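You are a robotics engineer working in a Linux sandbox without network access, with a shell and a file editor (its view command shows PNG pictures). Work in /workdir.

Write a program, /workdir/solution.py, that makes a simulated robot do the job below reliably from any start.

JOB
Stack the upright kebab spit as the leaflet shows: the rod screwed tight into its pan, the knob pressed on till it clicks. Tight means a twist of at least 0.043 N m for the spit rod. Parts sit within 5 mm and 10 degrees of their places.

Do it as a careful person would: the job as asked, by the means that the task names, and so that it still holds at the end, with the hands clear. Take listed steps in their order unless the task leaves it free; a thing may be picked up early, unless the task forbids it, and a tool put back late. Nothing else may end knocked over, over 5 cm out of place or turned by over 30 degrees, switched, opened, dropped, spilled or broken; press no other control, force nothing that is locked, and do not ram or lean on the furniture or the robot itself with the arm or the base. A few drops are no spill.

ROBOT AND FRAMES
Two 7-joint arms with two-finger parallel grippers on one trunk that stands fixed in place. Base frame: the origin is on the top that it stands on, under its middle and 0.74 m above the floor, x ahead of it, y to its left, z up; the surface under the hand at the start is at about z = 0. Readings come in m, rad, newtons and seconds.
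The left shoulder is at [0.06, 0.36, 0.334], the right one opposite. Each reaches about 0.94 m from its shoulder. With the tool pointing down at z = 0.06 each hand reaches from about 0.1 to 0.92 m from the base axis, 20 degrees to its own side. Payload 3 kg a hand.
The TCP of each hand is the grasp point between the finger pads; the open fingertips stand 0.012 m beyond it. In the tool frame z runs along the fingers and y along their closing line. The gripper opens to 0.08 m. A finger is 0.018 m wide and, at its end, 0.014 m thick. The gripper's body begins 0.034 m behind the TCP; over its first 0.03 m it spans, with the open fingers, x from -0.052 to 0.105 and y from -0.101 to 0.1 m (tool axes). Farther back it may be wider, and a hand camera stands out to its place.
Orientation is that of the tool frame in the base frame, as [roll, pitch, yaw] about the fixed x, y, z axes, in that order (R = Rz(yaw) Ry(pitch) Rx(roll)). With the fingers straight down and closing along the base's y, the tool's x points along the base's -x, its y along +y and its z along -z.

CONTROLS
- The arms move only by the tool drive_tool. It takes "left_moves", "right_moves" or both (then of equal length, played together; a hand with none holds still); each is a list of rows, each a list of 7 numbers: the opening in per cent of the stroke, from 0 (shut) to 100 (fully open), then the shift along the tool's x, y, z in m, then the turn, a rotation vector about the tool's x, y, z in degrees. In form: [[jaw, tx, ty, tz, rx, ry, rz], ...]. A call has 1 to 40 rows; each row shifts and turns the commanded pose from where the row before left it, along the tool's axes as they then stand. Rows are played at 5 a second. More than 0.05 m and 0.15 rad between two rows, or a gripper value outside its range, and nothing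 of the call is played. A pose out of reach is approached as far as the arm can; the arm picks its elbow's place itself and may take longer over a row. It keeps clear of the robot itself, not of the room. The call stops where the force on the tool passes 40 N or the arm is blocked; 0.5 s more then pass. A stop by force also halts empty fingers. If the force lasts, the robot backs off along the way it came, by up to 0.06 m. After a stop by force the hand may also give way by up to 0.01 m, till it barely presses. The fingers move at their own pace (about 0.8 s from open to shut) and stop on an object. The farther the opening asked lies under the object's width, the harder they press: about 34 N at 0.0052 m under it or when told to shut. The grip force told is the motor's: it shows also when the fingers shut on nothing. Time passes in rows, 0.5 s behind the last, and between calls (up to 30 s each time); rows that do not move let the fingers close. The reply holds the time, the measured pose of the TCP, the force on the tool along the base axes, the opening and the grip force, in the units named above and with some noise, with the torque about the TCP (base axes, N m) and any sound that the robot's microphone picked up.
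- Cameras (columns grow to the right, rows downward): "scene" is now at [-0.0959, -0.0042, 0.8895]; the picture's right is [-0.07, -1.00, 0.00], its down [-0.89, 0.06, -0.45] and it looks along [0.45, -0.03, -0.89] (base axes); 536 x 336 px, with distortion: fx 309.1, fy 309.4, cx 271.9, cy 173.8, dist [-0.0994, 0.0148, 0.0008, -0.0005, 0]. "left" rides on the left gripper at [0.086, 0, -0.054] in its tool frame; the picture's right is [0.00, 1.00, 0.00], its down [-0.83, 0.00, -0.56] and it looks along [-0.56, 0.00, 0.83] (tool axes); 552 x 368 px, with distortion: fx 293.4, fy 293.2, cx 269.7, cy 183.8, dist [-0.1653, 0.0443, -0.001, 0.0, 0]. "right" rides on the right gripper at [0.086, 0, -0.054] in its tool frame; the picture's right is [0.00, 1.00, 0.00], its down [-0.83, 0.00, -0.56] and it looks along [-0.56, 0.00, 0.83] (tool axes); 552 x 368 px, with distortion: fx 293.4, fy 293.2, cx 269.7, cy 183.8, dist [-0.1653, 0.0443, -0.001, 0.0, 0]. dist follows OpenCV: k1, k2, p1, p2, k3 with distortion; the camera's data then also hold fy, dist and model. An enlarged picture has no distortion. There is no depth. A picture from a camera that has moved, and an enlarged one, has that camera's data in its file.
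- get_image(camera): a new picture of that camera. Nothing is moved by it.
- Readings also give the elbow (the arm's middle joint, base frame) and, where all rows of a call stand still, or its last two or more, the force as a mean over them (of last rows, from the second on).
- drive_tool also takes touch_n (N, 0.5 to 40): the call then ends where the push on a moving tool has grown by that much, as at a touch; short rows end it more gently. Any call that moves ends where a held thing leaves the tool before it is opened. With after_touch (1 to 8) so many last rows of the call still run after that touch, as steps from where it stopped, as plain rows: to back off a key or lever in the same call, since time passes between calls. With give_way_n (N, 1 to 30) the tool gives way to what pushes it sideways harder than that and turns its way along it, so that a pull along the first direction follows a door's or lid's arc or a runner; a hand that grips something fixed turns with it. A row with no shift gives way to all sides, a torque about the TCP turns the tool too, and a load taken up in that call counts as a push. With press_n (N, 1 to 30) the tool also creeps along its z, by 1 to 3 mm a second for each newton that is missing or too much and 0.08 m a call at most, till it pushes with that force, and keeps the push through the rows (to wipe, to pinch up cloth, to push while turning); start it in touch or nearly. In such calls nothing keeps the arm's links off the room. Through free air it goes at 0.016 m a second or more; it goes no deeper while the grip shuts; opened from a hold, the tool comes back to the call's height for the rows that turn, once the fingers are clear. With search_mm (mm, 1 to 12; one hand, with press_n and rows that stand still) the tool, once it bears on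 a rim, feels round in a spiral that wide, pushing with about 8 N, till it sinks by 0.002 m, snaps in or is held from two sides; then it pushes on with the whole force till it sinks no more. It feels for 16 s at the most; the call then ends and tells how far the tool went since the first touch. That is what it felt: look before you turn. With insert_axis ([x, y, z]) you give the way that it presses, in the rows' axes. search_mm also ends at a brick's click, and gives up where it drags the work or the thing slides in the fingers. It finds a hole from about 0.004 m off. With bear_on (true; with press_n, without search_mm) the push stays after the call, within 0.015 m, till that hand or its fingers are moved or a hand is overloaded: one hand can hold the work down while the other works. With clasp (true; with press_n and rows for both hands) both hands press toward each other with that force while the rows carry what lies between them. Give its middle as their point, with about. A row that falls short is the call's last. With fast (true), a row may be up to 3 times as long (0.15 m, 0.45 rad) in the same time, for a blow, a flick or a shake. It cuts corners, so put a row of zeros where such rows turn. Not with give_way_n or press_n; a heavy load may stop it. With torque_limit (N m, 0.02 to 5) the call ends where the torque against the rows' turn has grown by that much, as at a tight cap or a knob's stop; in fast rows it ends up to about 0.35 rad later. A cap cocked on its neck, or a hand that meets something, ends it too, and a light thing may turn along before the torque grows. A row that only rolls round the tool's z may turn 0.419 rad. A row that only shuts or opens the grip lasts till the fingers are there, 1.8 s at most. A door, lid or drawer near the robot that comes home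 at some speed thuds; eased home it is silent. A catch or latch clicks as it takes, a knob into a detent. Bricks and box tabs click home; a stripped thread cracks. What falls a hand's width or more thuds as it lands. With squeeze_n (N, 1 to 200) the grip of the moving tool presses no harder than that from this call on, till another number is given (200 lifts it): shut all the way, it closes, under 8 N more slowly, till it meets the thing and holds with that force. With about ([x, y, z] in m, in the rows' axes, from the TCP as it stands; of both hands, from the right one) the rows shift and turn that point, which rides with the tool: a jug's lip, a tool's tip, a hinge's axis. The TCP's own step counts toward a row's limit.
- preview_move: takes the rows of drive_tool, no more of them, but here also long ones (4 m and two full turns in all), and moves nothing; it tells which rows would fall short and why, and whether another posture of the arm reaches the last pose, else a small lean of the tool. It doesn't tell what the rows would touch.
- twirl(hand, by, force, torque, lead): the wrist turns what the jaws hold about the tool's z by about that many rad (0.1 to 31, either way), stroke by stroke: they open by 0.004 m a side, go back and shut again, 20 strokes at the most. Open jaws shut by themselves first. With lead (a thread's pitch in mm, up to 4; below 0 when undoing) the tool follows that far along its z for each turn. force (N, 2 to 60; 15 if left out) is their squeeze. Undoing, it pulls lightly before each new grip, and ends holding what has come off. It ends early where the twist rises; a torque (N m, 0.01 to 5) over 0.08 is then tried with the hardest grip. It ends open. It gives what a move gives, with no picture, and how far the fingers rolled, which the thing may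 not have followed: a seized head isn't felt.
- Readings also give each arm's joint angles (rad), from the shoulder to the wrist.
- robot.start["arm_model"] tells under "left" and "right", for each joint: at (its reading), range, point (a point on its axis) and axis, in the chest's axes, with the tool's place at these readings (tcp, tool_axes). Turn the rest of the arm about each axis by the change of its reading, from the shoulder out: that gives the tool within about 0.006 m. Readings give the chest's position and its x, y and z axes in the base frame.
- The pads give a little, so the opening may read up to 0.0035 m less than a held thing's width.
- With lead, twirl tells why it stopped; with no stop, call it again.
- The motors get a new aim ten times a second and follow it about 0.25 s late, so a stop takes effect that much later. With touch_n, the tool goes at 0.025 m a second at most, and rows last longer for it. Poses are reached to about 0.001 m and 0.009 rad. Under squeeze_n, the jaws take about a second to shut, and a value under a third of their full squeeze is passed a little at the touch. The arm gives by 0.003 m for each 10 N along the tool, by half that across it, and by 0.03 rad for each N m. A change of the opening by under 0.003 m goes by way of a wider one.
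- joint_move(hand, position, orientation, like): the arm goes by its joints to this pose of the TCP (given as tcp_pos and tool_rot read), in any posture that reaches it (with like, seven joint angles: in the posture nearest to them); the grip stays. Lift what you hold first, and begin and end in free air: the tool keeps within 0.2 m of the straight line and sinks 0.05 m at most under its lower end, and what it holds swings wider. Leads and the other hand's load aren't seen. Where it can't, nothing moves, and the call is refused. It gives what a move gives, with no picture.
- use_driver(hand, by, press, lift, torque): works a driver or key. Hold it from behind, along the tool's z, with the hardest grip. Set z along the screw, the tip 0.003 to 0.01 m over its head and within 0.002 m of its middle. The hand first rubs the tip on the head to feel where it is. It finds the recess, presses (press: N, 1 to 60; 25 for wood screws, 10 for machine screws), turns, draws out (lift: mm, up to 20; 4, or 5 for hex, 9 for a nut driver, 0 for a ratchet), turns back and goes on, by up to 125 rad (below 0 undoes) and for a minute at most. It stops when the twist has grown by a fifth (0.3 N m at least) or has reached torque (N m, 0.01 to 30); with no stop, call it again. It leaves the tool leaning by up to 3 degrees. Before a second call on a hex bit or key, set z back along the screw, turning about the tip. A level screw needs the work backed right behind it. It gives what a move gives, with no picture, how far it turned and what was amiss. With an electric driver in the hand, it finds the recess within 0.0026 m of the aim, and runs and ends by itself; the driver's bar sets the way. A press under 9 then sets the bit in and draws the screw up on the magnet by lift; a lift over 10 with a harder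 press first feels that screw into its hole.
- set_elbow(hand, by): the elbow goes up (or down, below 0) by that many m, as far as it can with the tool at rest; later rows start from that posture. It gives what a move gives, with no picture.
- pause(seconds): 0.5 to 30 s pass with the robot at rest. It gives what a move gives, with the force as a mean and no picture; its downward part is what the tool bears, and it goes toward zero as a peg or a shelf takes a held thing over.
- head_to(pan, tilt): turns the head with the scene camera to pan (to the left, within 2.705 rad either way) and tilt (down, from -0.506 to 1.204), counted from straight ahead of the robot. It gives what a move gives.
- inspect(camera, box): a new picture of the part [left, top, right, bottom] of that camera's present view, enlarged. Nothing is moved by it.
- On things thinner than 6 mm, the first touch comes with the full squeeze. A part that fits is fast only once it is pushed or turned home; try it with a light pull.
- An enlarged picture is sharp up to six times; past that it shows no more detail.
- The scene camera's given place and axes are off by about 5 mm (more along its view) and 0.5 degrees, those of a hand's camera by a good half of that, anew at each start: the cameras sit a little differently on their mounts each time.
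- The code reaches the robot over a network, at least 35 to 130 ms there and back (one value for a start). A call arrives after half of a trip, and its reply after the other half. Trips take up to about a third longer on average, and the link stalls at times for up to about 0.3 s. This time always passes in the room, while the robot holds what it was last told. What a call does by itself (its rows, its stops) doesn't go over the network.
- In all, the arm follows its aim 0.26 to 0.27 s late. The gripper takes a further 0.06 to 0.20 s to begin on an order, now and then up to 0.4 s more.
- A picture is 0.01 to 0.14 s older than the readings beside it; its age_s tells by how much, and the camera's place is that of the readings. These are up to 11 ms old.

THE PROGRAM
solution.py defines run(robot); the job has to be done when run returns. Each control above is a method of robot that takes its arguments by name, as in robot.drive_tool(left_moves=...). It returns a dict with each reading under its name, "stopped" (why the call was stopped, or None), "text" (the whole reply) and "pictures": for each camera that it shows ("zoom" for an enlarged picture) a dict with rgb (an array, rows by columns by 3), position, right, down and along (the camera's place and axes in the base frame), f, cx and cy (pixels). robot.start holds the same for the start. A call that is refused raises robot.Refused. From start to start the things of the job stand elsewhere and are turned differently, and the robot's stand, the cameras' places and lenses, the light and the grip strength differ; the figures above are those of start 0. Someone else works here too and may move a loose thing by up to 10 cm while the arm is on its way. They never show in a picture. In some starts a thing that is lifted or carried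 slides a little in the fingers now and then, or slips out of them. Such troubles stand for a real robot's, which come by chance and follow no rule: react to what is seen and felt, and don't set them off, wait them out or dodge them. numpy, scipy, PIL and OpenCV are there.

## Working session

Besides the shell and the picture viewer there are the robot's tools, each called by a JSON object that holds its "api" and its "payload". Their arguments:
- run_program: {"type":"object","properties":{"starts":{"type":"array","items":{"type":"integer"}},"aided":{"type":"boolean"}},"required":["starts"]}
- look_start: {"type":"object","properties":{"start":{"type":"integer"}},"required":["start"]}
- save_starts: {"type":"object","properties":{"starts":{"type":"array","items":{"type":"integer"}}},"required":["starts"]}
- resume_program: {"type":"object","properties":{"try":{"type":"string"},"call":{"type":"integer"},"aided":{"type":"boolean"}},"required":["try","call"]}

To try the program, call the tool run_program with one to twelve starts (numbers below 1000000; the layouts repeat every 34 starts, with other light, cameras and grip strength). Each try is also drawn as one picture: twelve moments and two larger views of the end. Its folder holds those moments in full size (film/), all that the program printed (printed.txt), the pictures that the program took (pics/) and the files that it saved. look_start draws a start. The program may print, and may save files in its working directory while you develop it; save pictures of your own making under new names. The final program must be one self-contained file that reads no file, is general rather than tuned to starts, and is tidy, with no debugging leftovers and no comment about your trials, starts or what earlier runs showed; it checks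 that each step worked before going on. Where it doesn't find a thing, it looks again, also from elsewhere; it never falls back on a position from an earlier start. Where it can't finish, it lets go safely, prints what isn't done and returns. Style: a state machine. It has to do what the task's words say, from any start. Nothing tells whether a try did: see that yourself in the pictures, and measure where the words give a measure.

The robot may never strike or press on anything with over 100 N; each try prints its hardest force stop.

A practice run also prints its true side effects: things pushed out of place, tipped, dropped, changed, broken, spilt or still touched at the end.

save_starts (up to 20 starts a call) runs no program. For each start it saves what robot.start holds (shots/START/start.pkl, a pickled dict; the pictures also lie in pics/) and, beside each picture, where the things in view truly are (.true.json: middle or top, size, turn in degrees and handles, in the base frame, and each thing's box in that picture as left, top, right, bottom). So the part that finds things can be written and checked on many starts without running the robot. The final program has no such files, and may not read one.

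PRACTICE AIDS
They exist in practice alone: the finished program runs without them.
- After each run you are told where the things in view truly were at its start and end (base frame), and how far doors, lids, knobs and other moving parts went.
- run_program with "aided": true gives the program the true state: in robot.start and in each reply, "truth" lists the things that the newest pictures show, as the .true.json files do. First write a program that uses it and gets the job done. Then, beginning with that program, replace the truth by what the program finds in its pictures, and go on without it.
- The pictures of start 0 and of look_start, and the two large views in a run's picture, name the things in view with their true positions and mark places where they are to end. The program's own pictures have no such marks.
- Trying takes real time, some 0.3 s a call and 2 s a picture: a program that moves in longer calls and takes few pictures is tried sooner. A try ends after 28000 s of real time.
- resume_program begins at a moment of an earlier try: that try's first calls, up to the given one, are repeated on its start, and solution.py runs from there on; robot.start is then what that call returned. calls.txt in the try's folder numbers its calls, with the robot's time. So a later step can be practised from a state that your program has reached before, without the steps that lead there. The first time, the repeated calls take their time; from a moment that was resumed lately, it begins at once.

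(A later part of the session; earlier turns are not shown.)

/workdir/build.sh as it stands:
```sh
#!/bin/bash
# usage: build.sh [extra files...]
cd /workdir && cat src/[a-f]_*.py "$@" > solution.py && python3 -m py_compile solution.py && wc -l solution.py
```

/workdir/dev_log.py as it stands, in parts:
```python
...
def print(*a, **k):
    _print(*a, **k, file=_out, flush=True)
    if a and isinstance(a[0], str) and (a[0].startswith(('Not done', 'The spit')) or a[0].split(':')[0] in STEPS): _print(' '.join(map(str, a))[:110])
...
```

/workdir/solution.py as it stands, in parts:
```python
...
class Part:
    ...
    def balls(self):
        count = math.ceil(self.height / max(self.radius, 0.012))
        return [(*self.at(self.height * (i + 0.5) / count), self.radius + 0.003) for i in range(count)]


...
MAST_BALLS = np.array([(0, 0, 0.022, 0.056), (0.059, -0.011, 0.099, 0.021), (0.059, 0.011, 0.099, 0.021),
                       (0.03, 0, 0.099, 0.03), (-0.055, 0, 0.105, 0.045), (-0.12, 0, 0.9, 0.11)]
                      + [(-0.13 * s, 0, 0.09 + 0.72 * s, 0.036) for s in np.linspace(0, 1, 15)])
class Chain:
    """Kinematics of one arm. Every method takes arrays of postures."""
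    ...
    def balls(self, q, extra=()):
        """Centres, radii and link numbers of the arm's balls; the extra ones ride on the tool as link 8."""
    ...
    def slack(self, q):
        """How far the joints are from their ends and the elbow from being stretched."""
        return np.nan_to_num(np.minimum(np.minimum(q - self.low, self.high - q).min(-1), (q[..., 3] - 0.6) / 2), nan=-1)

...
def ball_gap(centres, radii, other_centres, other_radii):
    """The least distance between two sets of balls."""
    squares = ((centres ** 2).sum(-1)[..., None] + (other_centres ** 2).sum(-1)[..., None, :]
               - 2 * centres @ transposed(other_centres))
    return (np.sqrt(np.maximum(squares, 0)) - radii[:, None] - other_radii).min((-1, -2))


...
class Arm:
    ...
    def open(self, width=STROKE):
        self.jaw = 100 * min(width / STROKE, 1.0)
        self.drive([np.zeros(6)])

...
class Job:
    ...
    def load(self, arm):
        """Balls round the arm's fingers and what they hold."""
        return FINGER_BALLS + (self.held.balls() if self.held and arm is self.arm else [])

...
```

{"api": "run_program", "payload": {"starts": [32,33,2000,2001,2002,2003,2006,2007,2008,2009,2010,2011]}}

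```text
start 32: the program ran to its end; ended at 654 s after 328 calls; force stops 0; side effects: none; picture: runs/062_start32/film.png
truly, at the start (base frame, m): spit drip pan middle [0.323, -0.03, 0.01], turned -87.0 degrees; onion slice middle [0.436, -0.36, 0.015], turned 89.0 degrees; kefta patty middle [0.512, 0.403, 0.009], turned -32.0 degrees; tomato slice middle [0.411, -0.189, 0.012], turned -92.0 degrees; kefta patty middle [0.382, 0.377, 0.009], turned -143.0 degrees; zucchini slice middle [0.282, -0.367, 0.015], turned 73.0 degrees; kefta patty middle [0.554, 0.256, 0.009], turned -133.0 degrees; lemon slice middle [0.13, -0.225, 0.006], turned -161.0 degrees; spit rod middle [0.234, 0.333, 0.075], turned -72.0 degrees; spit knob middle [0.15, -0.02, 0.015], turned 10.0 degrees; leaflet middle [0.621, -0.027, 0.133], turned -91.0 degrees; rod holder middle [0.234, 0.333, 0.02], turned -72.0 degrees; meat board middle [0.37, 0.18, 0.004], turned -90.0 degrees
truly, at the end (base frame, m): spit drip pan middle [0.325, -0.03, 0.01], turned -87.0 degrees; onion slice middle [0.325, -0.03, 0.027], turned 137.0 degrees; kefta patty middle [0.325, -0.029, 0.043], turned -54.0 degrees; tomato slice middle [0.324, -0.029, 0.058], turned -105.0 degrees; kefta patty middle [0.324, -0.03, 0.104], turned 147.0 degrees; zucchini slice middle [0.324, -0.03, 0.088], turned 72.0 degrees; kefta patty middle [0.324, -0.029, 0.073], turned 154.0 degrees; lemon slice middle [0.324, -0.03, 0.119], turned -132.0 degrees; spit rod middle [0.325, -0.03, 0.078], turned -69.0 degrees; spit knob middle [0.325, -0.03, 0.145], turned 85.0 degrees; window sash middle [0.217, 0.653, 0.775], turned to 0.0 degrees (shut 0.0, open 80.0); second left window handle middle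 [0.779, -0.465, 0.637], turned to 0.0 degrees (shut 0.0, open 90.0); second left window sash middle [0.853, -0.211, 0.775], turned to 0.0 degrees (shut 0.0, open 80.0)
truly, parts that move: window sash turns from 0 (shut) to 80 (open) degrees: 0 at the start, 0 to 0 on the way, 0 at the end; second left window handle turns from 0 (shut) to 90 (open) degrees: 0 at the start, 0 to 0 on the way, 0 at the end; second left window sash turns from 0 (shut) to 80 (open) degrees: 0 at the start, 0 to 0 on the way, 0 at the end
The spit is stacked.

start 33: the program ran to its end; ended at 697 s after 357 calls; force stops 0; side effects: none; picture: runs/062_start33/film.png
truly, at the start (base frame, m): spit drip pan middle [0.305, -0.005, 0.01], turned -4.0 degrees; onion slice middle [0.489, -0.409, 0.007], turned 78.0 degrees; kefta patty middle [0.307, 0.156, 0.017], turned -52.0 degrees; tomato slice middle [0.275, -0.159, 0.012], turned 50.0 degrees; kefta patty middle [0.46, 0.235, 0.014], turned -168.0 degrees; zucchini slice middle [0.36, -0.3, 0.015], turned 170.0 degrees; kefta patty middle [0.456, 0.096, 0.014], turned 54.0 degrees; lemon slice middle [0.145, -0.125, 0.006], turned 177.0 degrees; spit rod middle [0.338, 0.299, 0.075], turned -92.0 degrees; spit knob middle [0.476, -0.2, 0.015], turned -2.0 degrees; leaflet middle [0.613, -0.059, 0.133], turned -90.0 degrees; rod holder middle [0.338, 0.299, 0.02], turned -92.0 degrees; meat board middle [0.356, 0.164, 0.004], turned -89.0 degrees; vegetable board middle [0.339, -0.268, 0.004], turned -91.0 degrees
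truly, at the end (base frame, m): spit drip pan middle [0.304, -0.004, 0.01], turned -4.0 degrees; onion slice middle [0.305, -0.005, 0.027], turned 149.0 degrees; kefta patty middle [0.304, -0.005, 0.043], turned -62.0 degrees; tomato slice middle [0.303, -0.005, 0.058], turned 19.0 degrees; kefta patty middle [0.304, -0.005, 0.073], turned 116.0 degrees; zucchini slice middle [0.304, -0.005, 0.088], turned -180.0 degrees; kefta patty middle [0.304, -0.005, 0.104], turned 56.0 degrees; lemon slice middle [0.305, -0.005, 0.119], turned -172.0 degrees; spit knob middle [0.304, -0.004, 0.145], turned 28.0 degrees; window sash middle [0.217, 0.653, 0.775], turned to 0.0 degrees (shut 0.0, open 80.0); second left window handle middle [0.779, -0.465, 0.637], turned to 0.0 degrees (shut 0.0, open 90.0); second left window sash middle [0.853, -0.211, 0.775], turned to 0.0 degrees (shut 0.0, open 80.0)
truly, parts that move: window sash turns from 0 (shut) to 80 (open) degrees: 0 at the start, 0 to 0 on the way, 0 at the end; second left window sash turns from 0 (shut) to 80 (open) degrees: 0 at the start, 0 to 0 on the way, 0 at the end; second left window handle turns from 0 (shut) to 90 (open) degrees: 0 at the start, 0 to 0 on the way, 0 at the end
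rod: it is not where it seemed to be
The spit is stacked.

start 2000: the program ran to its end; ended at 675 s after 323 calls; force stops 0; side effects: none; picture: runs/062_start2000/film.png
truly, at the start (base frame, m): spit drip pan middle [0.382, -0.018, 0.01], turned -110.0 degrees; onion slice middle [0.247, -0.404, 0.007], turned -104.0 degrees; kefta patty middle [0.506, 0.282, 0.009], turned 5.0 degrees; tomato slice middle [0.169, -0.049, 0.006], turned -137.0 degrees; kefta patty middle [0.239, 0.305, 0.009], turned 137.0 degrees; zucchini slice middle [0.167, -0.182, 0.007], turned -54.0 degrees; kefta patty middle [0.323, 0.42, 0.009], turned 32.0 degrees; lemon slice middle [0.3, -0.273, 0.014], turned 80.0 degrees; spit rod middle [0.397, 0.288, 0.075], turned -82.0 degrees; spit knob middle [0.483, -0.22, 0.015], turned -80.0 degrees; leaflet middle [0.628, -0.036, 0.133], turned -90.0 degrees; rod holder middle [0.397, 0.288, 0.02], turned -82.0 degrees; meat board middle [0.37, 0.18, 0.004], turned -90.0 degrees; vegetable board middle [0.325, -0.257, 0.004], turned -98.0 degrees
truly, at the end (base frame, m): spit drip pan middle [0.382, -0.019, 0.01], turned -110.0 degrees; onion slice middle [0.382, -0.019, 0.027], turned -145.0 degrees; kefta patty middle [0.382, -0.019, 0.043], turned -25.0 degrees; tomato slice middle [0.382, -0.018, 0.058], turned -97.0 degrees; kefta patty middle [0.383, -0.019, 0.073], turned 58.0 degrees; zucchini slice middle [0.383, -0.019, 0.088], turned -23.0 degrees; kefta patty middle [0.383, -0.019, 0.104], turned -18.0 degrees; lemon slice middle [0.383, -0.019, 0.119], turned 111.0 degrees; spit rod middle [0.382, -0.019, 0.078], turned -115.0 degrees; spit knob middle [0.382, -0.019, 0.145], turned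 -91.0 degrees; window sash middle [0.217, 0.653, 0.775], turned to 0.0 degrees (shut 0.0, open 80.0); second left window handle middle [0.779, -0.464, 0.637], turned to 0.0 degrees (shut 0.0, open 90.0); second left window sash middle [0.853, -0.211, 0.775], turned to 0.0 degrees (shut 0.0, open 80.0)
truly, parts that move: window sash turns from 0 (shut) to 80 (open) degrees: 0 at the start, 0 to 0 on the way, 0 at the end; second left window sash turns from 0 (shut) to 80 (open) degrees: 0 at the start, 0 to 0 on the way, 0 at the end; second left window handle turns from 0 (shut) to 90 (open) degrees: 0 at the start, 0 to 0 on the way, 0 at the end
The spit is stacked.

start 2001: the program ran to its end; ended at 684 s after 346 calls; force stops 0; side effects: none; picture: runs/062_start2001/film.png
truly, at the start (base frame, m): spit drip pan middle [0.345, -0.051, 0.01], turned -95.0 degrees; onion slice middle [0.309, -0.337, 0.015], turned 174.0 degrees; kefta patty middle [0.117, 0.011, 0.009], turned -5.0 degrees; tomato slice middle [0.295, -0.225, 0.014], turned -103.0 degrees; kefta patty middle [0.166, 0.215, 0.009], turned -136.0 degrees; zucchini slice middle [0.16, -0.162, 0.007], turned -136.0 degrees; kefta patty middle [0.509, 0.315, 0.009], turned -74.0 degrees; lemon slice middle [0.397, -0.403, 0.006], turned -114.0 degrees; spit rod middle [0.382, 0.324, 0.075], turned -104.0 degrees; spit knob middle [0.359, 0.081, 0.015], turned -154.0 degrees; leaflet middle [0.619, -0.04, 0.133], turned -90.0 degrees; rod holder middle [0.382, 0.324, 0.02], turned -104.0 degrees; meat board middle [0.37, 0.18, 0.004], turned -90.0 degrees; vegetable board middle [0.34, -0.27, 0.004], turned -90.0 degrees
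truly, at the end (base frame, m): spit drip pan middle [0.344, -0.051, 0.01], turned -95.0 degrees; onion slice middle [0.345, -0.051, 0.027], turned -166.0 degrees; kefta patty middle [0.343, -0.051, 0.104], turned -155.0 degrees; tomato slice middle [0.343, -0.05, 0.058], turned -73.0 degrees; kefta patty middle [0.344, -0.052, 0.043], turned -156.0 degrees; zucchini slice middle [0.344, -0.052, 0.088], turned -107.0 degrees; kefta patty middle [0.343, -0.052, 0.073], turned -133.0 degrees; lemon slice middle [0.345, -0.051, 0.119], turned -44.0 degrees; spit rod middle [0.344, -0.051, 0.078], turned 156.0 degrees; spit knob middle [0.344, -0.051, 0.145], turned -164.0 degrees; window sash middle [0.217, 0.653, 0.775], turned to 0.0 degrees (shut 0.0, open 80.0); second left window handle middle [0.779, -0.464, 0.637], turned to 0.0 degrees (shut 0.0, open 90.0); second left window sash middle [0.853, -0.211, 0.775], turned to 0.0 degrees (shut 0.0, open 80.0)
truly, parts that move: window sash turns from 0 (shut) to 80 (open) degrees: 0 at the start, 0 to 0 on the way, 0 at the end; second left window sash turns from 0 (shut) to 80 (open) degrees: 0 at the start, 0 to 0 on the way, 0 at the end; second left window handle turns from 0 (shut) to 90 (open) degrees: 0 at the start, 0 to 0 on the way, 0 at the end
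patty: stopped in row 2 (left hand): the arm was blocked (arm near the robot's body); the commanded pose is now the measured one
The spit is stacked.

start 2002: the program ran to its end; ended at 736 s after 361 calls; force stops 0; side effects: none; picture: runs/062_start2002/film.png
truly, at the start (base frame, m): spit drip pan middle [0.297, -0.008, 0.01], turned -85.0 degrees; onion slice middle [0.289, -0.199, 0.015], turned -75.0 degrees; kefta patty middle [0.099, 0.156, 0.014], turned -63.0 degrees; tomato slice middle [0.148, -0.128, 0.006], turned 83.0 degrees; kefta patty middle [0.228, 0.329, 0.009], turned 29.0 degrees; zucchini slice middle [0.06, -0.136, 0.007], turned 156.0 degrees; kefta patty middle [0.527, 0.309, 0.009], turned -156.0 degrees; lemon slice middle [0.414, -0.218, 0.011], turned -175.0 degrees; spit rod middle [0.357, 0.335, 0.075], turned -91.0 degrees; spit knob middle [0.119, -0.008, 0.015], turned 134.0 degrees; leaflet middle [0.569, 0.01, 0.133], turned -89.0 degrees; rod holder middle [0.357, 0.335, 0.02], turned -91.0 degrees; meat board middle [0.223, 0.201, 0.004], turned -102.0 degrees
truly, at the end (base frame, m): spit drip pan middle [0.297, -0.01, 0.01], turned -85.0 degrees; onion slice middle [0.296, -0.01, 0.027], turned -67.0 degrees; kefta patty middle [0.298, -0.009, 0.104], turned -113.0 degrees; tomato slice middle [0.296, -0.01, 0.058], turned 103.0 degrees; kefta patty middle [0.297, -0.009, 0.043], turned 55.0 degrees; zucchini slice middle [0.296, -0.01, 0.088], turned -158.0 degrees; kefta patty middle [0.296, -0.011, 0.073], turned 157.0 degrees; lemon slice middle [0.297, -0.01, 0.119], turned -154.0 degrees; spit knob middle [0.297, -0.01, 0.145], turned -136.0 degrees; second left window handle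 middle [0.729, -0.414, 0.637], turned to 0.0 degrees (shut 0.0, open 90.0); second left window sash middle [0.803, -0.161, 0.775], turned to 0.0 degrees (shut 0.0, open 80.0)
truly, parts that move: second left window sash turns from 0 (shut) to 80 (open) degrees: 0 at the start, 0 to 0 on the way, 0 at the end; second left window handle turns from 0 (shut) to 90 (open) degrees: 0 at the start, 0 to 0 on the way, 0 at the end
The spit is stacked.

start 2003: the program ran to its end; ended at 650 s after 318 calls; force stops 0; side effects: none; picture: runs/062_start2003/film.png
truly, at the start (base frame, m): spit drip pan middle [0.242, -0.019, 0.01], turned 56.0 degrees; onion slice middle [0.502, -0.393, 0.007], turned -111.0 degrees; kefta patty middle [0.353, 0.215, 0.017], turned -112.0 degrees; tomato slice middle [0.448, -0.09, 0.006], turned -61.0 degrees; kefta patty middle [0.424, 0.085, 0.009], turned 20.0 degrees; zucchini slice middle [0.363, -0.241, 0.015], turned -22.0 degrees; kefta patty middle [0.524, 0.256, 0.013], turned -1.0 degrees; lemon slice middle [0.193, -0.333, 0.006], turned -60.0 degrees; spit rod middle [0.38, 0.322, 0.075], turned -116.0 degrees; spit knob middle [0.461, -0.017, 0.015], turned 131.0 degrees; leaflet middle [0.619, -0.04, 0.133], turned -90.0 degrees; rod holder middle [0.379, 0.322, 0.02], turned -116.0 degrees; meat board middle [0.365, 0.195, 0.004], turned -90.0 degrees
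truly, at the end (base frame, m): spit drip pan middle [0.243, -0.019, 0.01], turned 55.0 degrees; onion slice middle [0.242, -0.018, 0.027], turned -51.0 degrees; kefta patty middle [0.243, -0.019, 0.043], turned -112.0 degrees; tomato slice middle [0.243, -0.019, 0.058], turned -11.0 degrees; kefta patty middle [0.243, -0.02, 0.073], turned -9.0 degrees; zucchini slice middle [0.242, -0.019, 0.088], turned 4.0 degrees; kefta patty middle [0.243, -0.02, 0.104], turned 6.0 degrees; lemon slice middle [0.242, -0.019, 0.119], turned -112.0 degrees; spit rod middle [0.243, -0.019, 0.078], turned -114.0 degrees; spit knob middle [0.243, -0.019, 0.145], turned 101.0 degrees; window sash middle [0.217, 0.653, 0.775], turned to 0.0 degrees (shut 0.0, open 80.0); second left window handle middle [0.779, -0.464, 0.637], turned to 0.0 degrees (shut 0.0, open 90.0); second left window sash middle [0.853, -0.211, 0.775], turned to 0.0 degrees (shut 0.0, open 80.0)
truly, parts that move: window sash turns from 0 (shut) to 80 (open) degrees: 0 at the start, 0 to 0 on the way, 0 at the end; second left window sash turns from 0 (shut) to 80 (open) degrees: 0 at the start, 0 to 0 on the way, 0 at the end; second left window handle turns from 0 (shut) to 90 (open) degrees: 0 at the start, 0 to 0 on the way, 0 at the end
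The spit is stacked.

start 2006: the program ran to its end; ended at 630 s after 327 calls; force stops 0; side effects: none; picture: runs/062_start2006/film.png
truly, at the start (base frame, m): spit drip pan middle [0.264, -0.046, 0.01], turned 101.0 degrees; onion slice middle [0.494, -0.321, 0.007], turned -35.0 degrees; kefta patty middle [0.222, 0.302, 0.009], turned 115.0 degrees; tomato slice middle [0.236, -0.327, 0.014], turned -103.0 degrees; kefta patty middle [0.455, 0.171, 0.017], turned -129.0 degrees; zucchini slice middle [0.365, -0.398, 0.007], turned 1.0 degrees; kefta patty middle [0.428, 0.024, 0.009], turned 38.0 degrees; lemon slice middle [0.367, -0.321, 0.014], turned -180.0 degrees; spit rod middle [0.411, 0.33, 0.075], turned -111.0 degrees; spit knob middle [0.423, -0.142, 0.015], turned -31.0 degrees; leaflet middle [0.619, -0.04, 0.133], turned -90.0 degrees; rod holder middle [0.411, 0.33, 0.02], turned -111.0 degrees; meat board middle [0.35, 0.169, 0.004], turned -102.0 degrees
truly, at the end (base frame, m): spit drip pan middle [0.264, -0.046, 0.01], turned 101.0 degrees; onion slice middle [0.264, -0.046, 0.027], turned 14.0 degrees; kefta patty middle [0.264, -0.047, 0.104], turned -165.0 degrees; tomato slice middle [0.264, -0.045, 0.058], turned -83.0 degrees; kefta patty middle [0.263, -0.046, 0.073], turned -168.0 degrees; zucchini slice middle [0.263, -0.045, 0.088], turned 32.0 degrees; kefta patty middle [0.264, -0.045, 0.043], turned 58.0 degrees; lemon slice middle [0.264, -0.046, 0.119], turned 131.0 degrees; spit rod middle [0.264, -0.046, 0.078], turned -160.0 degrees; spit knob middle [0.264, -0.046, 0.145], turned -81.0 degrees; window sash middle [0.217, 0.653, 0.775], turned to 0.0 degrees (shut 0.0, open 80.0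); second left window handle middle [0.779, -0.464, 0.637], turned to 0.0 degrees (shut 0.0, open 90.0); second left window sash middle [0.853, -0.211, 0.775], turned to 0.0 degrees (shut 0.0, open 80.0)
truly, parts that move: window sash turns from 0 (shut) to 80 (open) degrees: 0 at the start, 0 to 0 on the way, 0 at the end; second left window sash turns from 0 (shut) to 80 (open) degrees: 0 at the start, 0 to 0 on the way, 0 at the end; second left window handle turns from 0 (shut) to 90 (open) degrees: 0 at the start, 0 to 0 on the way, 0 at the end
The spit is stacked.

start 2007: the program ran to its end; ended at 615 s after 311 calls; force stops 0; side effects: none; picture: runs/062_start2007/film.png
truly, at the start (base frame, m): spit drip pan middle [0.339, -0.057, 0.01], turned -3.0 degrees; onion slice middle [0.564, -0.319, 0.007], turned 138.0 degrees; kefta patty middle [0.485, 0.246, 0.015], turned -14.0 degrees; tomato slice middle [0.177, -0.061, 0.006], turned 176.0 degrees; kefta patty middle [0.258, 0.136, 0.017], turned 178.0 degrees; zucchini slice middle [0.376, -0.277, 0.015], turned -94.0 degrees; kefta patty middle [0.12, 0.13, 0.009], turned 23.0 degrees; lemon slice middle [0.477, -0.198, 0.006], turned 92.0 degrees; spit rod middle [0.43, 0.334, 0.075], turned -80.0 degrees; spit knob middle [0.476, 0.019, 0.015], turned 57.0 degrees; leaflet middle [0.619, -0.04, 0.133], turned -90.0 degrees; rod holder middle [0.43, 0.334, 0.02], turned -80.0 degrees; meat board middle [0.37, 0.18, 0.004], turned -90.0 degrees; vegetable board middle [0.372, -0.299, 0.004], turned -72.0 degrees
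truly, at the end (base frame, m): spit drip pan middle [0.339, -0.057, 0.01], turned -2.0 degrees; onion slice middle [0.338, -0.057, 0.027], turned -92.0 degrees; kefta patty middle [0.339, -0.056, 0.043], turned -24.0 degrees; tomato slice middle [0.338, -0.057, 0.058], turned 156.0 degrees; kefta patty middle [0.338, -0.057, 0.073], turned 168.0 degrees; zucchini slice middle [0.338, -0.057, 0.088], turned -65.0 degrees; kefta patty middle [0.338, -0.056, 0.104], turned -27.0 degrees; lemon slice middle [0.339, -0.056, 0.119], turned 123.0 degrees; spit rod middle [0.339, -0.057, 0.078], turned -129.0 degrees; spit knob middle [0.339, -0.057, 0.145], turned 56.0 degrees; window sash middle [0.217, 0.653, 0.775], turned to 0.0 degrees (shut 0.0, open 80.0); second left window handle middle [0.779, -0.464, 0.637], turned to 0.0 degrees (shut 0.0, open 90.0); second left window sash middle [0.853, -0.211, 0.775], turned to 0.0 degrees (shut 0.0, open 80.0)
truly, parts that move: window sash turns from 0 (shut) to 80 (open) degrees: 0 at the start, 0 to 0 on the way, 0 at the end; second left window sash turns from 0 (shut) to 80 (open) degrees: 0 at the start, 0 to 0 on the way, 0 at the end; second left window handle turns from 0 (shut) to 90 (open) degrees: 0 at the start, 0 to 0 on the way, 0 at the end
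The spit is stacked.

start 2008: the program ran to its end; ended at 671 s after 326 calls; force stops 0; side effects: none; picture: runs/062_start2008/film.png
truly, at the start (base frame, m): spit drip pan middle [0.355, 0.097, 0.01], turned -95.0 degrees; onion slice middle [0.311, -0.207, 0.015], turned 134.0 degrees; kefta patty middle [0.227, 0.277, 0.015], turned 55.0 degrees; tomato slice middle [0.17, -0.049, 0.006], turned -125.0 degrees; kefta patty middle [0.286, 0.407, 0.009], turned 48.0 degrees; zucchini slice middle [0.099, -0.137, 0.007], turned 117.0 degrees; kefta patty middle [0.149, 0.091, 0.009], turned -1.0 degrees; lemon slice middle [0.5, -0.231, 0.006], turned 57.0 degrees; spit rod middle [0.433, 0.406, 0.075], turned -76.0 degrees; spit knob middle [0.485, 0.12, 0.015], turned 65.0 degrees; leaflet middle [0.619, 0.06, 0.133], turned -90.0 degrees; rod holder middle [0.433, 0.406, 0.02], turned -76.0 degrees; meat board middle [0.37, 0.28, 0.004], turned -90.0 degrees; vegetable board middle [0.339, -0.162, 0.004], turned -91.0 degrees
truly, at the end (base frame, m): spit drip pan middle [0.355, 0.097, 0.01], turned -96.0 degrees; onion slice middle [0.356, 0.098, 0.027], turned 169.0 degrees; kefta patty middle [0.356, 0.097, 0.043], turned 45.0 degrees; tomato slice middle [0.355, 0.098, 0.058], turned -124.0 degrees; kefta patty middle [0.354, 0.097, 0.073], turned -2.0 degrees; zucchini slice middle [0.355, 0.097, 0.088], turned 157.0 degrees; kefta patty middle [0.354, 0.097, 0.104], turned -51.0 degrees; lemon slice middle [0.355, 0.098, 0.119], turned 116.0 degrees; spit rod middle [0.355, 0.097, 0.078], turned -114.0 degrees; spit knob middle [0.355, 0.097, 0.145], turned 75.0 degrees; second left window handle middle [0.779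, -0.364, 0.637], turned to 0.0 degrees (shut 0.0, open 90.0)
truly, parts that move: second left window sash turns from 0 (shut) to 80 (open) degrees: 0 at the start, 0 to 0 on the way, 0 at the end; second left window handle turns from 0 (shut) to 90 (open) degrees: 0 at the start, 0 to 0 on the way, 0 at the end
The spit is stacked.

start 2009: the program ran to its end; ended at 678 s after 325 calls; force stops 0; side effects: none; picture: runs/062_start2009/film.png
truly, at the start (base frame, m): spit drip pan middle [0.248, 0.053, 0.01], turned 170.0 degrees; onion slice middle [0.326, -0.103, 0.013], turned 12.0 degrees; kefta patty middle [0.439, 0.239, 0.017], turned 174.0 degrees; tomato slice middle [0.231, -0.13, 0.012], turned 41.0 degrees; kefta patty middle [0.623, 0.281, 0.009], turned -73.0 degrees; zucchini slice middle [0.267, -0.35, 0.007], turned -105.0 degrees; kefta patty middle [0.432, -0.038, 0.009], turned -113.0 degrees; lemon slice middle [0.437, 0.068, 0.006], turned 32.0 degrees; spit rod middle [0.289, 0.388, 0.075], turned -94.0 degrees; spit knob middle [0.207, -0.242, 0.015], turned 71.0 degrees; leaflet middle [0.623, -0.01, 0.133], turned -89.0 degrees; rod holder middle [0.289, 0.388, 0.02], turned -94.0 degrees; meat board middle [0.37, 0.23, 0.004], turned -90.0 degrees
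truly, at the end (base frame, m): spit drip pan middle [0.25, 0.053, 0.01], turned 170.0 degrees; onion slice middle [0.25, 0.053, 0.027], turned 8.0 degrees; kefta patty middle [0.249, 0.053, 0.104], turned 134.0 degrees; tomato slice middle [0.25, 0.053, 0.058], turned 60.0 degrees; kefta patty middle [0.249, 0.052, 0.043], turned 116.0 degrees; zucchini slice middle [0.249, 0.053, 0.088], turned -106.0 degrees; kefta patty middle [0.249, 0.053, 0.073], turned -124.0 degrees; lemon slice middle [0.249, 0.053, 0.119], turned 11.0 degrees; spit knob middle [0.25, 0.053, 0.145], turned 101.0 degrees; second left window handle middle [0.779, -0.415, 0.637], turned to 0.0 degrees (shut 0.0, open 90.0); window sash middle [0.217, 0.703, 0.775], turned to 0.0 degrees (shut 0.0, open 80.0)
truly, parts that move: window sash turns from 0 (shut) to 80 (open) degrees: 0 at the start, 0 to 0 on the way, 0 at the end; second left window sash turns from 0 (shut) to 80 (open) degrees: 0 at the start, 0 to 0 on the way, 0 at the end; second left window handle turns from 0 (shut) to 90 (open) degrees: 0 at the start, 0 to 0 on the way, 0 at the end
The spit is stacked.

start 2010: the program ran to its end; ended at 653 s after 322 calls; force stops 0; side effects: none; picture: runs/062_start2010/film.png
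truly, at the start (base frame, m): spit drip pan middle [0.347, 0.041, 0.01], turned 82.0 degrees; onion slice middle [0.417, -0.295, 0.015], turned -141.0 degrees; kefta patty middle [0.189, -0.045, 0.009], turned -98.0 degrees; tomato slice middle [0.265, -0.135, 0.014], turned -35.0 degrees; kefta patty middle [0.182, 0.108, 0.009], turned 133.0 degrees; zucchini slice middle [0.128, -0.193, 0.007], turned -39.0 degrees; kefta patty middle [0.528, 0.362, 0.009], turned -127.0 degrees; lemon slice middle [0.315, -0.352, 0.006], turned 149.0 degrees; spit rod middle [0.282, 0.36, 0.075], turned -65.0 degrees; spit knob middle [0.479, -0.004, 0.015], turned -132.0 degrees; leaflet middle [0.619, 0.01, 0.133], turned -90.0 degrees; rod holder middle [0.282, 0.36, 0.02], turned -65.0 degrees; meat board middle [0.37, 0.23, 0.004], turned -90.0 degrees
truly, at the end (base frame, m): spit drip pan middle [0.347, 0.039, 0.01], turned 82.0 degrees; onion slice middle [0.348, 0.039, 0.027], turned -110.0 degrees; kefta patty middle [0.347, 0.039, 0.043], turned -104.0 degrees; tomato slice middle [0.347, 0.04, 0.058], turned -14.0 degrees; kefta patty middle [0.346, 0.039, 0.073], turned 116.0 degrees; zucchini slice middle [0.346, 0.039, 0.088], turned -28.0 degrees; kefta patty middle [0.348, 0.039, 0.104], turned 169.0 degrees; lemon slice middle [0.348, 0.038, 0.119], turned 178.0 degrees; spit knob middle [0.347, 0.039, 0.145], turned -105.0 degrees; second left window handle middle [0.779, -0.415, 0.637], turned to 0.0 degrees (shut 0.0, open 90.0); window sash middle [0.217, 0.703, 0.775], turned to 0.0 degrees (shut 0.0, open 80.0)
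truly, parts that move: window sash turns from 0 (shut) to 80 (open) degrees: 0 at the start, 0 to 0 on the way, 0 at the end; second left window sash turns from 0 (shut) to 80 (open) degrees: 0 at the start, 0 to 0 on the way, 0 at the end; second left window handle turns from 0 (shut) to 90 (open) degrees: 0 at the start, 0 to 0 on the way, 0 at the end
The spit is stacked.

start 2011: the program ran to its end; ended at 698 s after 350 calls; force stops 0; side effects: none; picture: runs/062_start2011/film.png
truly, at the start (base frame, m): spit drip pan middle [0.297, -0.011, 0.01], turned -88.0 degrees; onion slice middle [0.034, -0.218, 0.007], turned -9.0 degrees; kefta patty middle [0.142, 0.062, 0.009], turned 149.0 degrees; tomato slice middle [0.12, -0.184, 0.006], turned -46.0 degrees; kefta patty middle [0.203, 0.199, 0.017], turned 63.0 degrees; zucchini slice middle [0.309, -0.292, 0.015], turned 109.0 degrees; kefta patty middle [0.497, 0.341, 0.009], turned -82.0 degrees; lemon slice middle [0.42, 0.128, 0.006], turned 99.0 degrees; spit rod middle [0.302, 0.354, 0.075], turned -120.0 degrees; spit knob middle [0.435, 0.035, 0.015], turned -164.0 degrees; leaflet middle [0.572, 0.034, 0.133], turned -91.0 degrees; rod holder middle [0.302, 0.354, 0.02], turned -120.0 degrees; meat board middle [0.32, 0.23, 0.004], turned -90.0 degrees
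truly, at the end (base frame, m): spit drip pan middle [0.297, -0.012, 0.01], turned -89.0 degrees; onion slice middle [0.298, -0.013, 0.027], turned 111.0 degrees; kefta patty middle [0.296, -0.012, 0.104], turned 159.0 degrees; tomato slice middle [0.298, -0.012, 0.058], turned -26.0 degrees; kefta patty middle [0.297, -0.013, 0.043], turned 49.0 degrees; zucchini slice middle [0.296, -0.012, 0.088], turned 169.0 degrees; kefta patty middle [0.298, -0.012, 0.073], turned -78.0 degrees; lemon slice middle [0.296, -0.012, 0.119], turned -1.0 degrees; spit rod middle [0.297, -0.012, 0.078], turned -9.0 degrees; spit knob middle [0.297, -0.012, 0.145], turned -172.0 degrees; second left window handle middle [0.729, -0.415, 0.637], turned to 0.0 degrees (shut 0.0, open 90.0); second left window sash middle [0.803, -0.161, 0.775], turned to 0.0 degrees (shut 0.0, open 80.0)
truly, parts that move: second left window sash turns from 0 (shut) to 80 (open) degrees: 0 at the start, 0 to 0 on the way, 0 at the end; second left window handle turns from 0 (shut) to 90 (open) degrees: 0 at the start, 0 to 0 on the way, 0 at the end
The spit is stacked.
```

View /workdir/runs/062_start33/film.png

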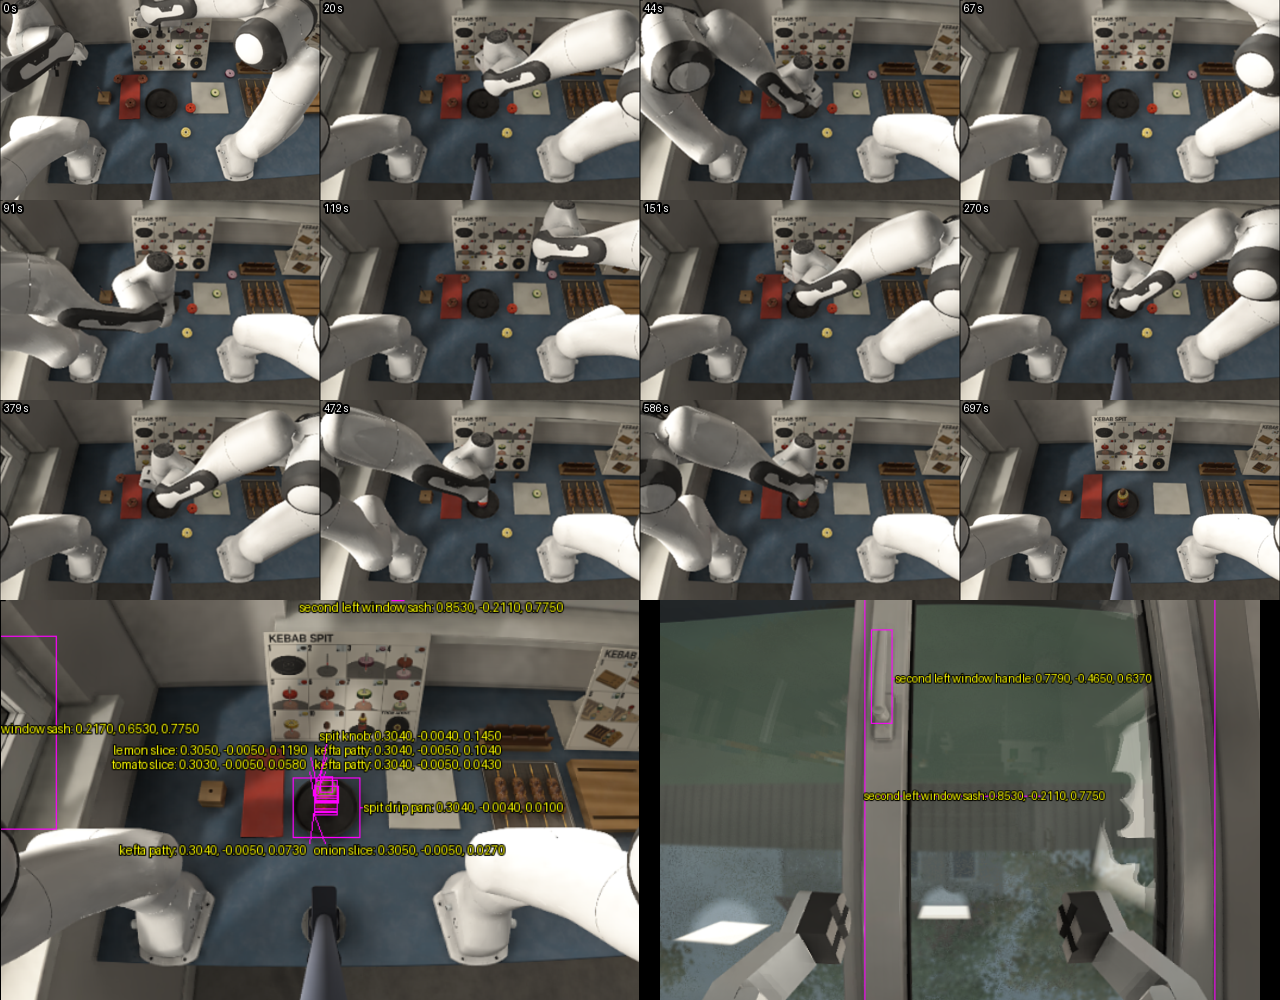

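```bash
cd /workdir; ls runs/062_start2001; grep -n -i -B6 -A4 "block" runs/062_start2001/calls.txt | cut -c1-260; cat runs/062_start2001/printed.txt
```

```text
calls.txt
film
film.png
pics
printed.txt
solution.py
patty: stopped in row 2 (left hand): the arm was blocked (arm near the robot's body); the commanded pose is now the measured one
The spit is stacked.
```

```bash
cd /workdir && grep -n "head_to" runs/062_start2001/calls.txt | cut -c1-200; n=$(grep -n "head_to" runs/062_start2001/calls.txt | tail -1 | cut -d: -f1); sed -n "$((n-16)),$((n+1))p" runs/062_start2001/calls.txt | cut -c1-330; echo; grep -n -B8 -A10 "blocked" runs/061_start131/log.txt | cut -c1-300; grep -l "blocked" runs/*/log.txt runs/*/printed.txt
```

```text
6:6 13.7 s head_to
240:240 527.7 s head_to
224 502.5 s inspect
225 502.6 s inspect
226 505.6 s joint_move
227 508.0 s joint_move
228 508.0 s inspect
229 510.6 s joint_move
230 513.3 s joint_move
231 513.4 s inspect
232 515.6 s joint_move
233 517.4 s joint_move
234 518.7 s joint_move
235 520.9 s drive_tool
236 521.8 s drive_tool
237 523.2 s joint_move
238 524.7 s joint_move
239 526.7 s joint_move
240 527.7 s head_to
241 527.8 s get_image

100-      fit_on_spit dz=1.5 s=[0.88] err [-0.6 -1.   2. ] tilt 0
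101-675s verify patty left pics=95 cpu=0.3
102-      fit_loose patty [0.1176 0.0099 0.0093] tilt 0.0 s=[0.88 0.88] err [ 0.6 -1.1  0.3] tilt 0
103-  HOVER patty left lean=-18 cost=6.1 z=0.0159
104-    REFUSED grasp joint_move was refused: it found no way there; nothing moved [0.23429393853804148, 0.06724805763613279, 0.07953830789919225]
105-    REFUSED grasp joint_move was refused: it found no way there; nothing moved [0.23429393853804148, 0.06724805763613279, 0.07953830789919225]
106-    REFUSED grasp joint_move was refused: it found no way there; nothing moved [0.23429393853804148, 0.06724805763613279, 0.07953830789919225]
107-    REFUSED grasp joint_move was refused: it found no way there; nothing moved [0.13250610450371877, 0.02768748369678295, 0.0827677872855771]
108:    [grasp] drive_tool t=696.2 p=[0.2255 0.0649 0.0798] F=[ 0.6  0.3 -0.4] w=0.0643  stopped in row 3 (left hand): the arm was blocked (arm near the robot's body) []
109:patty: stopped in row 3 (left hand): the arm was blocked (arm near the robot's body); the commanded pose is now the measured one
110-696s recover patty left pics=97 cpu=0.0
111-  THINGS lem 1.20 [ 0.4 -0.4] kno 0.93 [0.37 0.08] hol 0.88 [0.39 0.32] pat 0.88 [0.12 0.01] hol 0.42 [ 0.52 -0.48]
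112-704s survey patty left pics=104 cpu=1.4
113-      fit_loose patty [0.1176 0.01   0.0094] tilt 0.0 s=[0.89 0.86] err [ 0.6 -1.   0.4] tilt 0
114-  HOVER patty left lean=-18 cost=6.5 z=0.0158
115-      fit_loose patty [0.1176 0.0099 0.0094] tilt 0.0 s=[0.89 0.85 0.87] err [ 0.6 -1.1  0.4] tilt 0
116-      fit_pan carry d=[0.  0.3] s=[0.77] err [ 0.3 -0.3  0. ] tilt 0
117-      fit_held d=[-0.8 -0.7 -0.6] tip=[-0.1 -0.2] s=[0.79] err [-0.7 -0.8  0.9] tilt 0
118-  IN patty [0. 0.] foot 0.1219 [-0.1  0.8]
119-      fit_pan thread_slice d=[-0.3 -0. ] s=[0.74] err [-0.  -0.3  0. ] tilt 0
runs/061_start131/log.txt
runs/011_start0/printed.txt
runs/061_start131/printed.txt
runs/062_start2001/printed.txt
```

```bash
cd /workdir && cat > dev_peek.py <<'E'


def run(robot):
    np.set_printoptions(precision=4, suppress=True, linewidth=190)
    print(robot.start['text'])
    robot.get_image(camera='scene')
    robot.inspect(camera='scene', box=[100, 130, 400, 330])
E
./build.sh dev_peek.py
```

```text
1687 solution.py
```

{"api": "resume_program", "payload": {"try": "062_start2001", "call": 236}}

```text
start 2001: the program ran to its end; ended at 522 s after 2 calls; force stops 0; side effects: none; picture: runs/063_start2001/film.png
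truly, at the start (base frame, m): spit drip pan middle [0.345, -0.051, 0.01], turned -95.0 degrees; onion slice middle [0.309, -0.337, 0.015], turned 174.0 degrees; kefta patty middle [0.117, 0.011, 0.009], turned -5.0 degrees; tomato slice middle [0.295, -0.225, 0.014], turned -103.0 degrees; kefta patty middle [0.166, 0.215, 0.009], turned -136.0 degrees; zucchini slice middle [0.16, -0.162, 0.007], turned -136.0 degrees; kefta patty middle [0.509, 0.315, 0.009], turned -74.0 degrees; lemon slice middle [0.397, -0.403, 0.006], turned -114.0 degrees; spit rod middle [0.382, 0.324, 0.075], turned -104.0 degrees; spit knob middle [0.359, 0.081, 0.015], turned -154.0 degrees; leaflet middle [0.619, -0.04, 0.133], turned -90.0 degrees; rod holder middle [0.382, 0.324, 0.02], turned -104.0 degrees; meat board middle [0.37, 0.18, 0.004], turned -90.0 degrees; vegetable board middle [0.34, -0.27, 0.004], turned -90.0 degrees
truly, at the end (base frame, m): spit drip pan middle [0.344, -0.051, 0.01], turned -95.0 degrees; onion slice middle [0.345, -0.051, 0.027], turned -166.0 degrees; kefta patty middle [0.117, 0.011, 0.009], turned -5.0 degrees; tomato slice middle [0.343, -0.05, 0.058], turned -73.0 degrees; kefta patty middle [0.344, -0.052, 0.043], turned -156.0 degrees; zucchini slice middle [0.344, -0.052, 0.088], turned -107.0 degrees; kefta patty middle [0.343, -0.052, 0.073], turned -133.0 degrees; lemon slice middle [0.397, -0.403, 0.006], turned -114.0 degrees; spit rod middle [0.344, -0.051, 0.078], turned 156.0 degrees; spit knob middle [0.359, 0.081, 0.015], turned -154.0 degrees; meat board middle [0.37, 0.18, 0.004], turned -90.0 degrees; rod holder middle [0.381, 0.324, 0.02], turned -104.0 degrees; vegetable board middle [0.34, -0.27, 0.004], turned -90.0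 degrees; second left window handle middle [0.779, -0.464, 0.637], turned to 0.0 degrees (shut 0.0, open 90.0); leaflet middle [0.619, -0.04, 0.133], turned -90.0 degrees; second left window sash middle [0.853, -0.211, 0.775], turned to 0.0 degrees (shut 0.0, open 80.0)
truly, parts that move: window sash turns from 0 (shut) to 80 (open) degrees: 0 at the start, 0 to 0 on the way, 0 at the end; second left window sash turns from 0 (shut) to 80 (open) degrees: 0 at the start, 0 to 0 on the way, 0 at the end; second left window handle turns from 0 (shut) to 90 (open) degrees: 0 at the start, 0 to 0 on the way, 0 at the end
clock: 522.3
left_tcp_pos: [0.1912, 0.0527, 0.0807]
left_tool_rot: [-3.101, 0.271, 1.277]
left_force: [0.3, 0.2, 0.4]
left_wrist_torque: [-0.01, 0.02, 0.01]
left_width: 0.064
left_finger_force: 0.1
left_joint angles: [-0.267, 0.25, 1.114, 2.979, -0.531, -0.061, -0.518]
left_elbow: [0.1896, 0.322, 0.6295]
right_tcp_pos: [0.4459, -0.3598, 0.8752]
right_tool_rot: [3.142, 0.893, -3.14]
right_force: [-0.1, -0.3, 0.4]
right_wrist_torque: [0.0, -0.01, 0.01]
right_width: 0.0715
right_finger_force: 0.0
right_joint angles: [0.0, -0.552, 0.0, 1.503, 0.0, 1.297, 0.0]
right_elbow: [-0.0324, -0.3607, 0.6452]
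left joints allow a turn about the tool's z of: [0.0, -3.84]
chest position: [-0.0, -0.0001, 0.3339]
chest axes: [[1.0, 0.0, 0.0], [0.0, 1.0, 0.0], [0.0, 0.0, 1.0]]
head pan, tilt: [0.0, 1.15]
stops so far: 1
stopped in row 6 (left hand): the arm was blocked (arm near the robot's body); the commanded pose is now the measured one
```

```bash
cd /workdir && cp tmp/final_062.py solution.py && ls runs/063_start2001/pics && python3 - <<'E'
import pickle, numpy as np
import solution as S
s=pickle.load(open('shots/0/start.pkl','rb'))
c=S.Chain(s['arm_model']['left'],s['chest position'])
print(c.low,c.high)
q=np.array([-0.267, 0.25, 1.114, 2.979, -0.531, -0.061, -0.518])
cen,r,l=c.balls(q,S.FINGER_BALLS)
print('slack',c.slack(q))
for k in range(2,9):
    m=l==k
    off=cen[m]-c.shoulder
    col=(np.hypot(np.hypot(off[:,0],off[:,1]),np.maximum(off[:,2]+.03,0))-r[m]).min()
    own=[round(float(S.ball_gap(cen[m],r[m],cen[l==j],r[l==j])),3) for j in range(0,max(k-2,0))]
    print(k,'mast',S.ball_gap(cen[m],r[m],S.MAST_BALLS[:,:3],S.MAST_BALLS[:,3]).round(3),'col',round(col-.1,3),own)
E
```

```text
270_scene.json
270_scene.png
271_zoom.json
271_zoom.png
[-2.86234 -1.72788 -2.86234  0.10472 -2.86234 -0.57596 -3.64774] [2.86234 1.72788 2.86234 3.03687 2.86234 3.12414 2.07694]
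slack 0.057869999999999866
2 mast 0.304 col -0.116 []
3 mast 0.326 col 0.086 [0.344]
4 mast 0.278 col 0.119 [0.334, 0.102]
5 mast 0.219 col 0.083 [0.176, 0.084, 0.114]
6 mast 0.174 col 0.066 [0.168, 0.058, 0.146, 0.238]
7 mast 0.064 col 0.14 [0.173, 0.166, 0.254, 0.345, 0.203]
8 mast 0.069 col 0.144 [0.2, 0.153, 0.242, 0.349, 0.228, 0.049]
```

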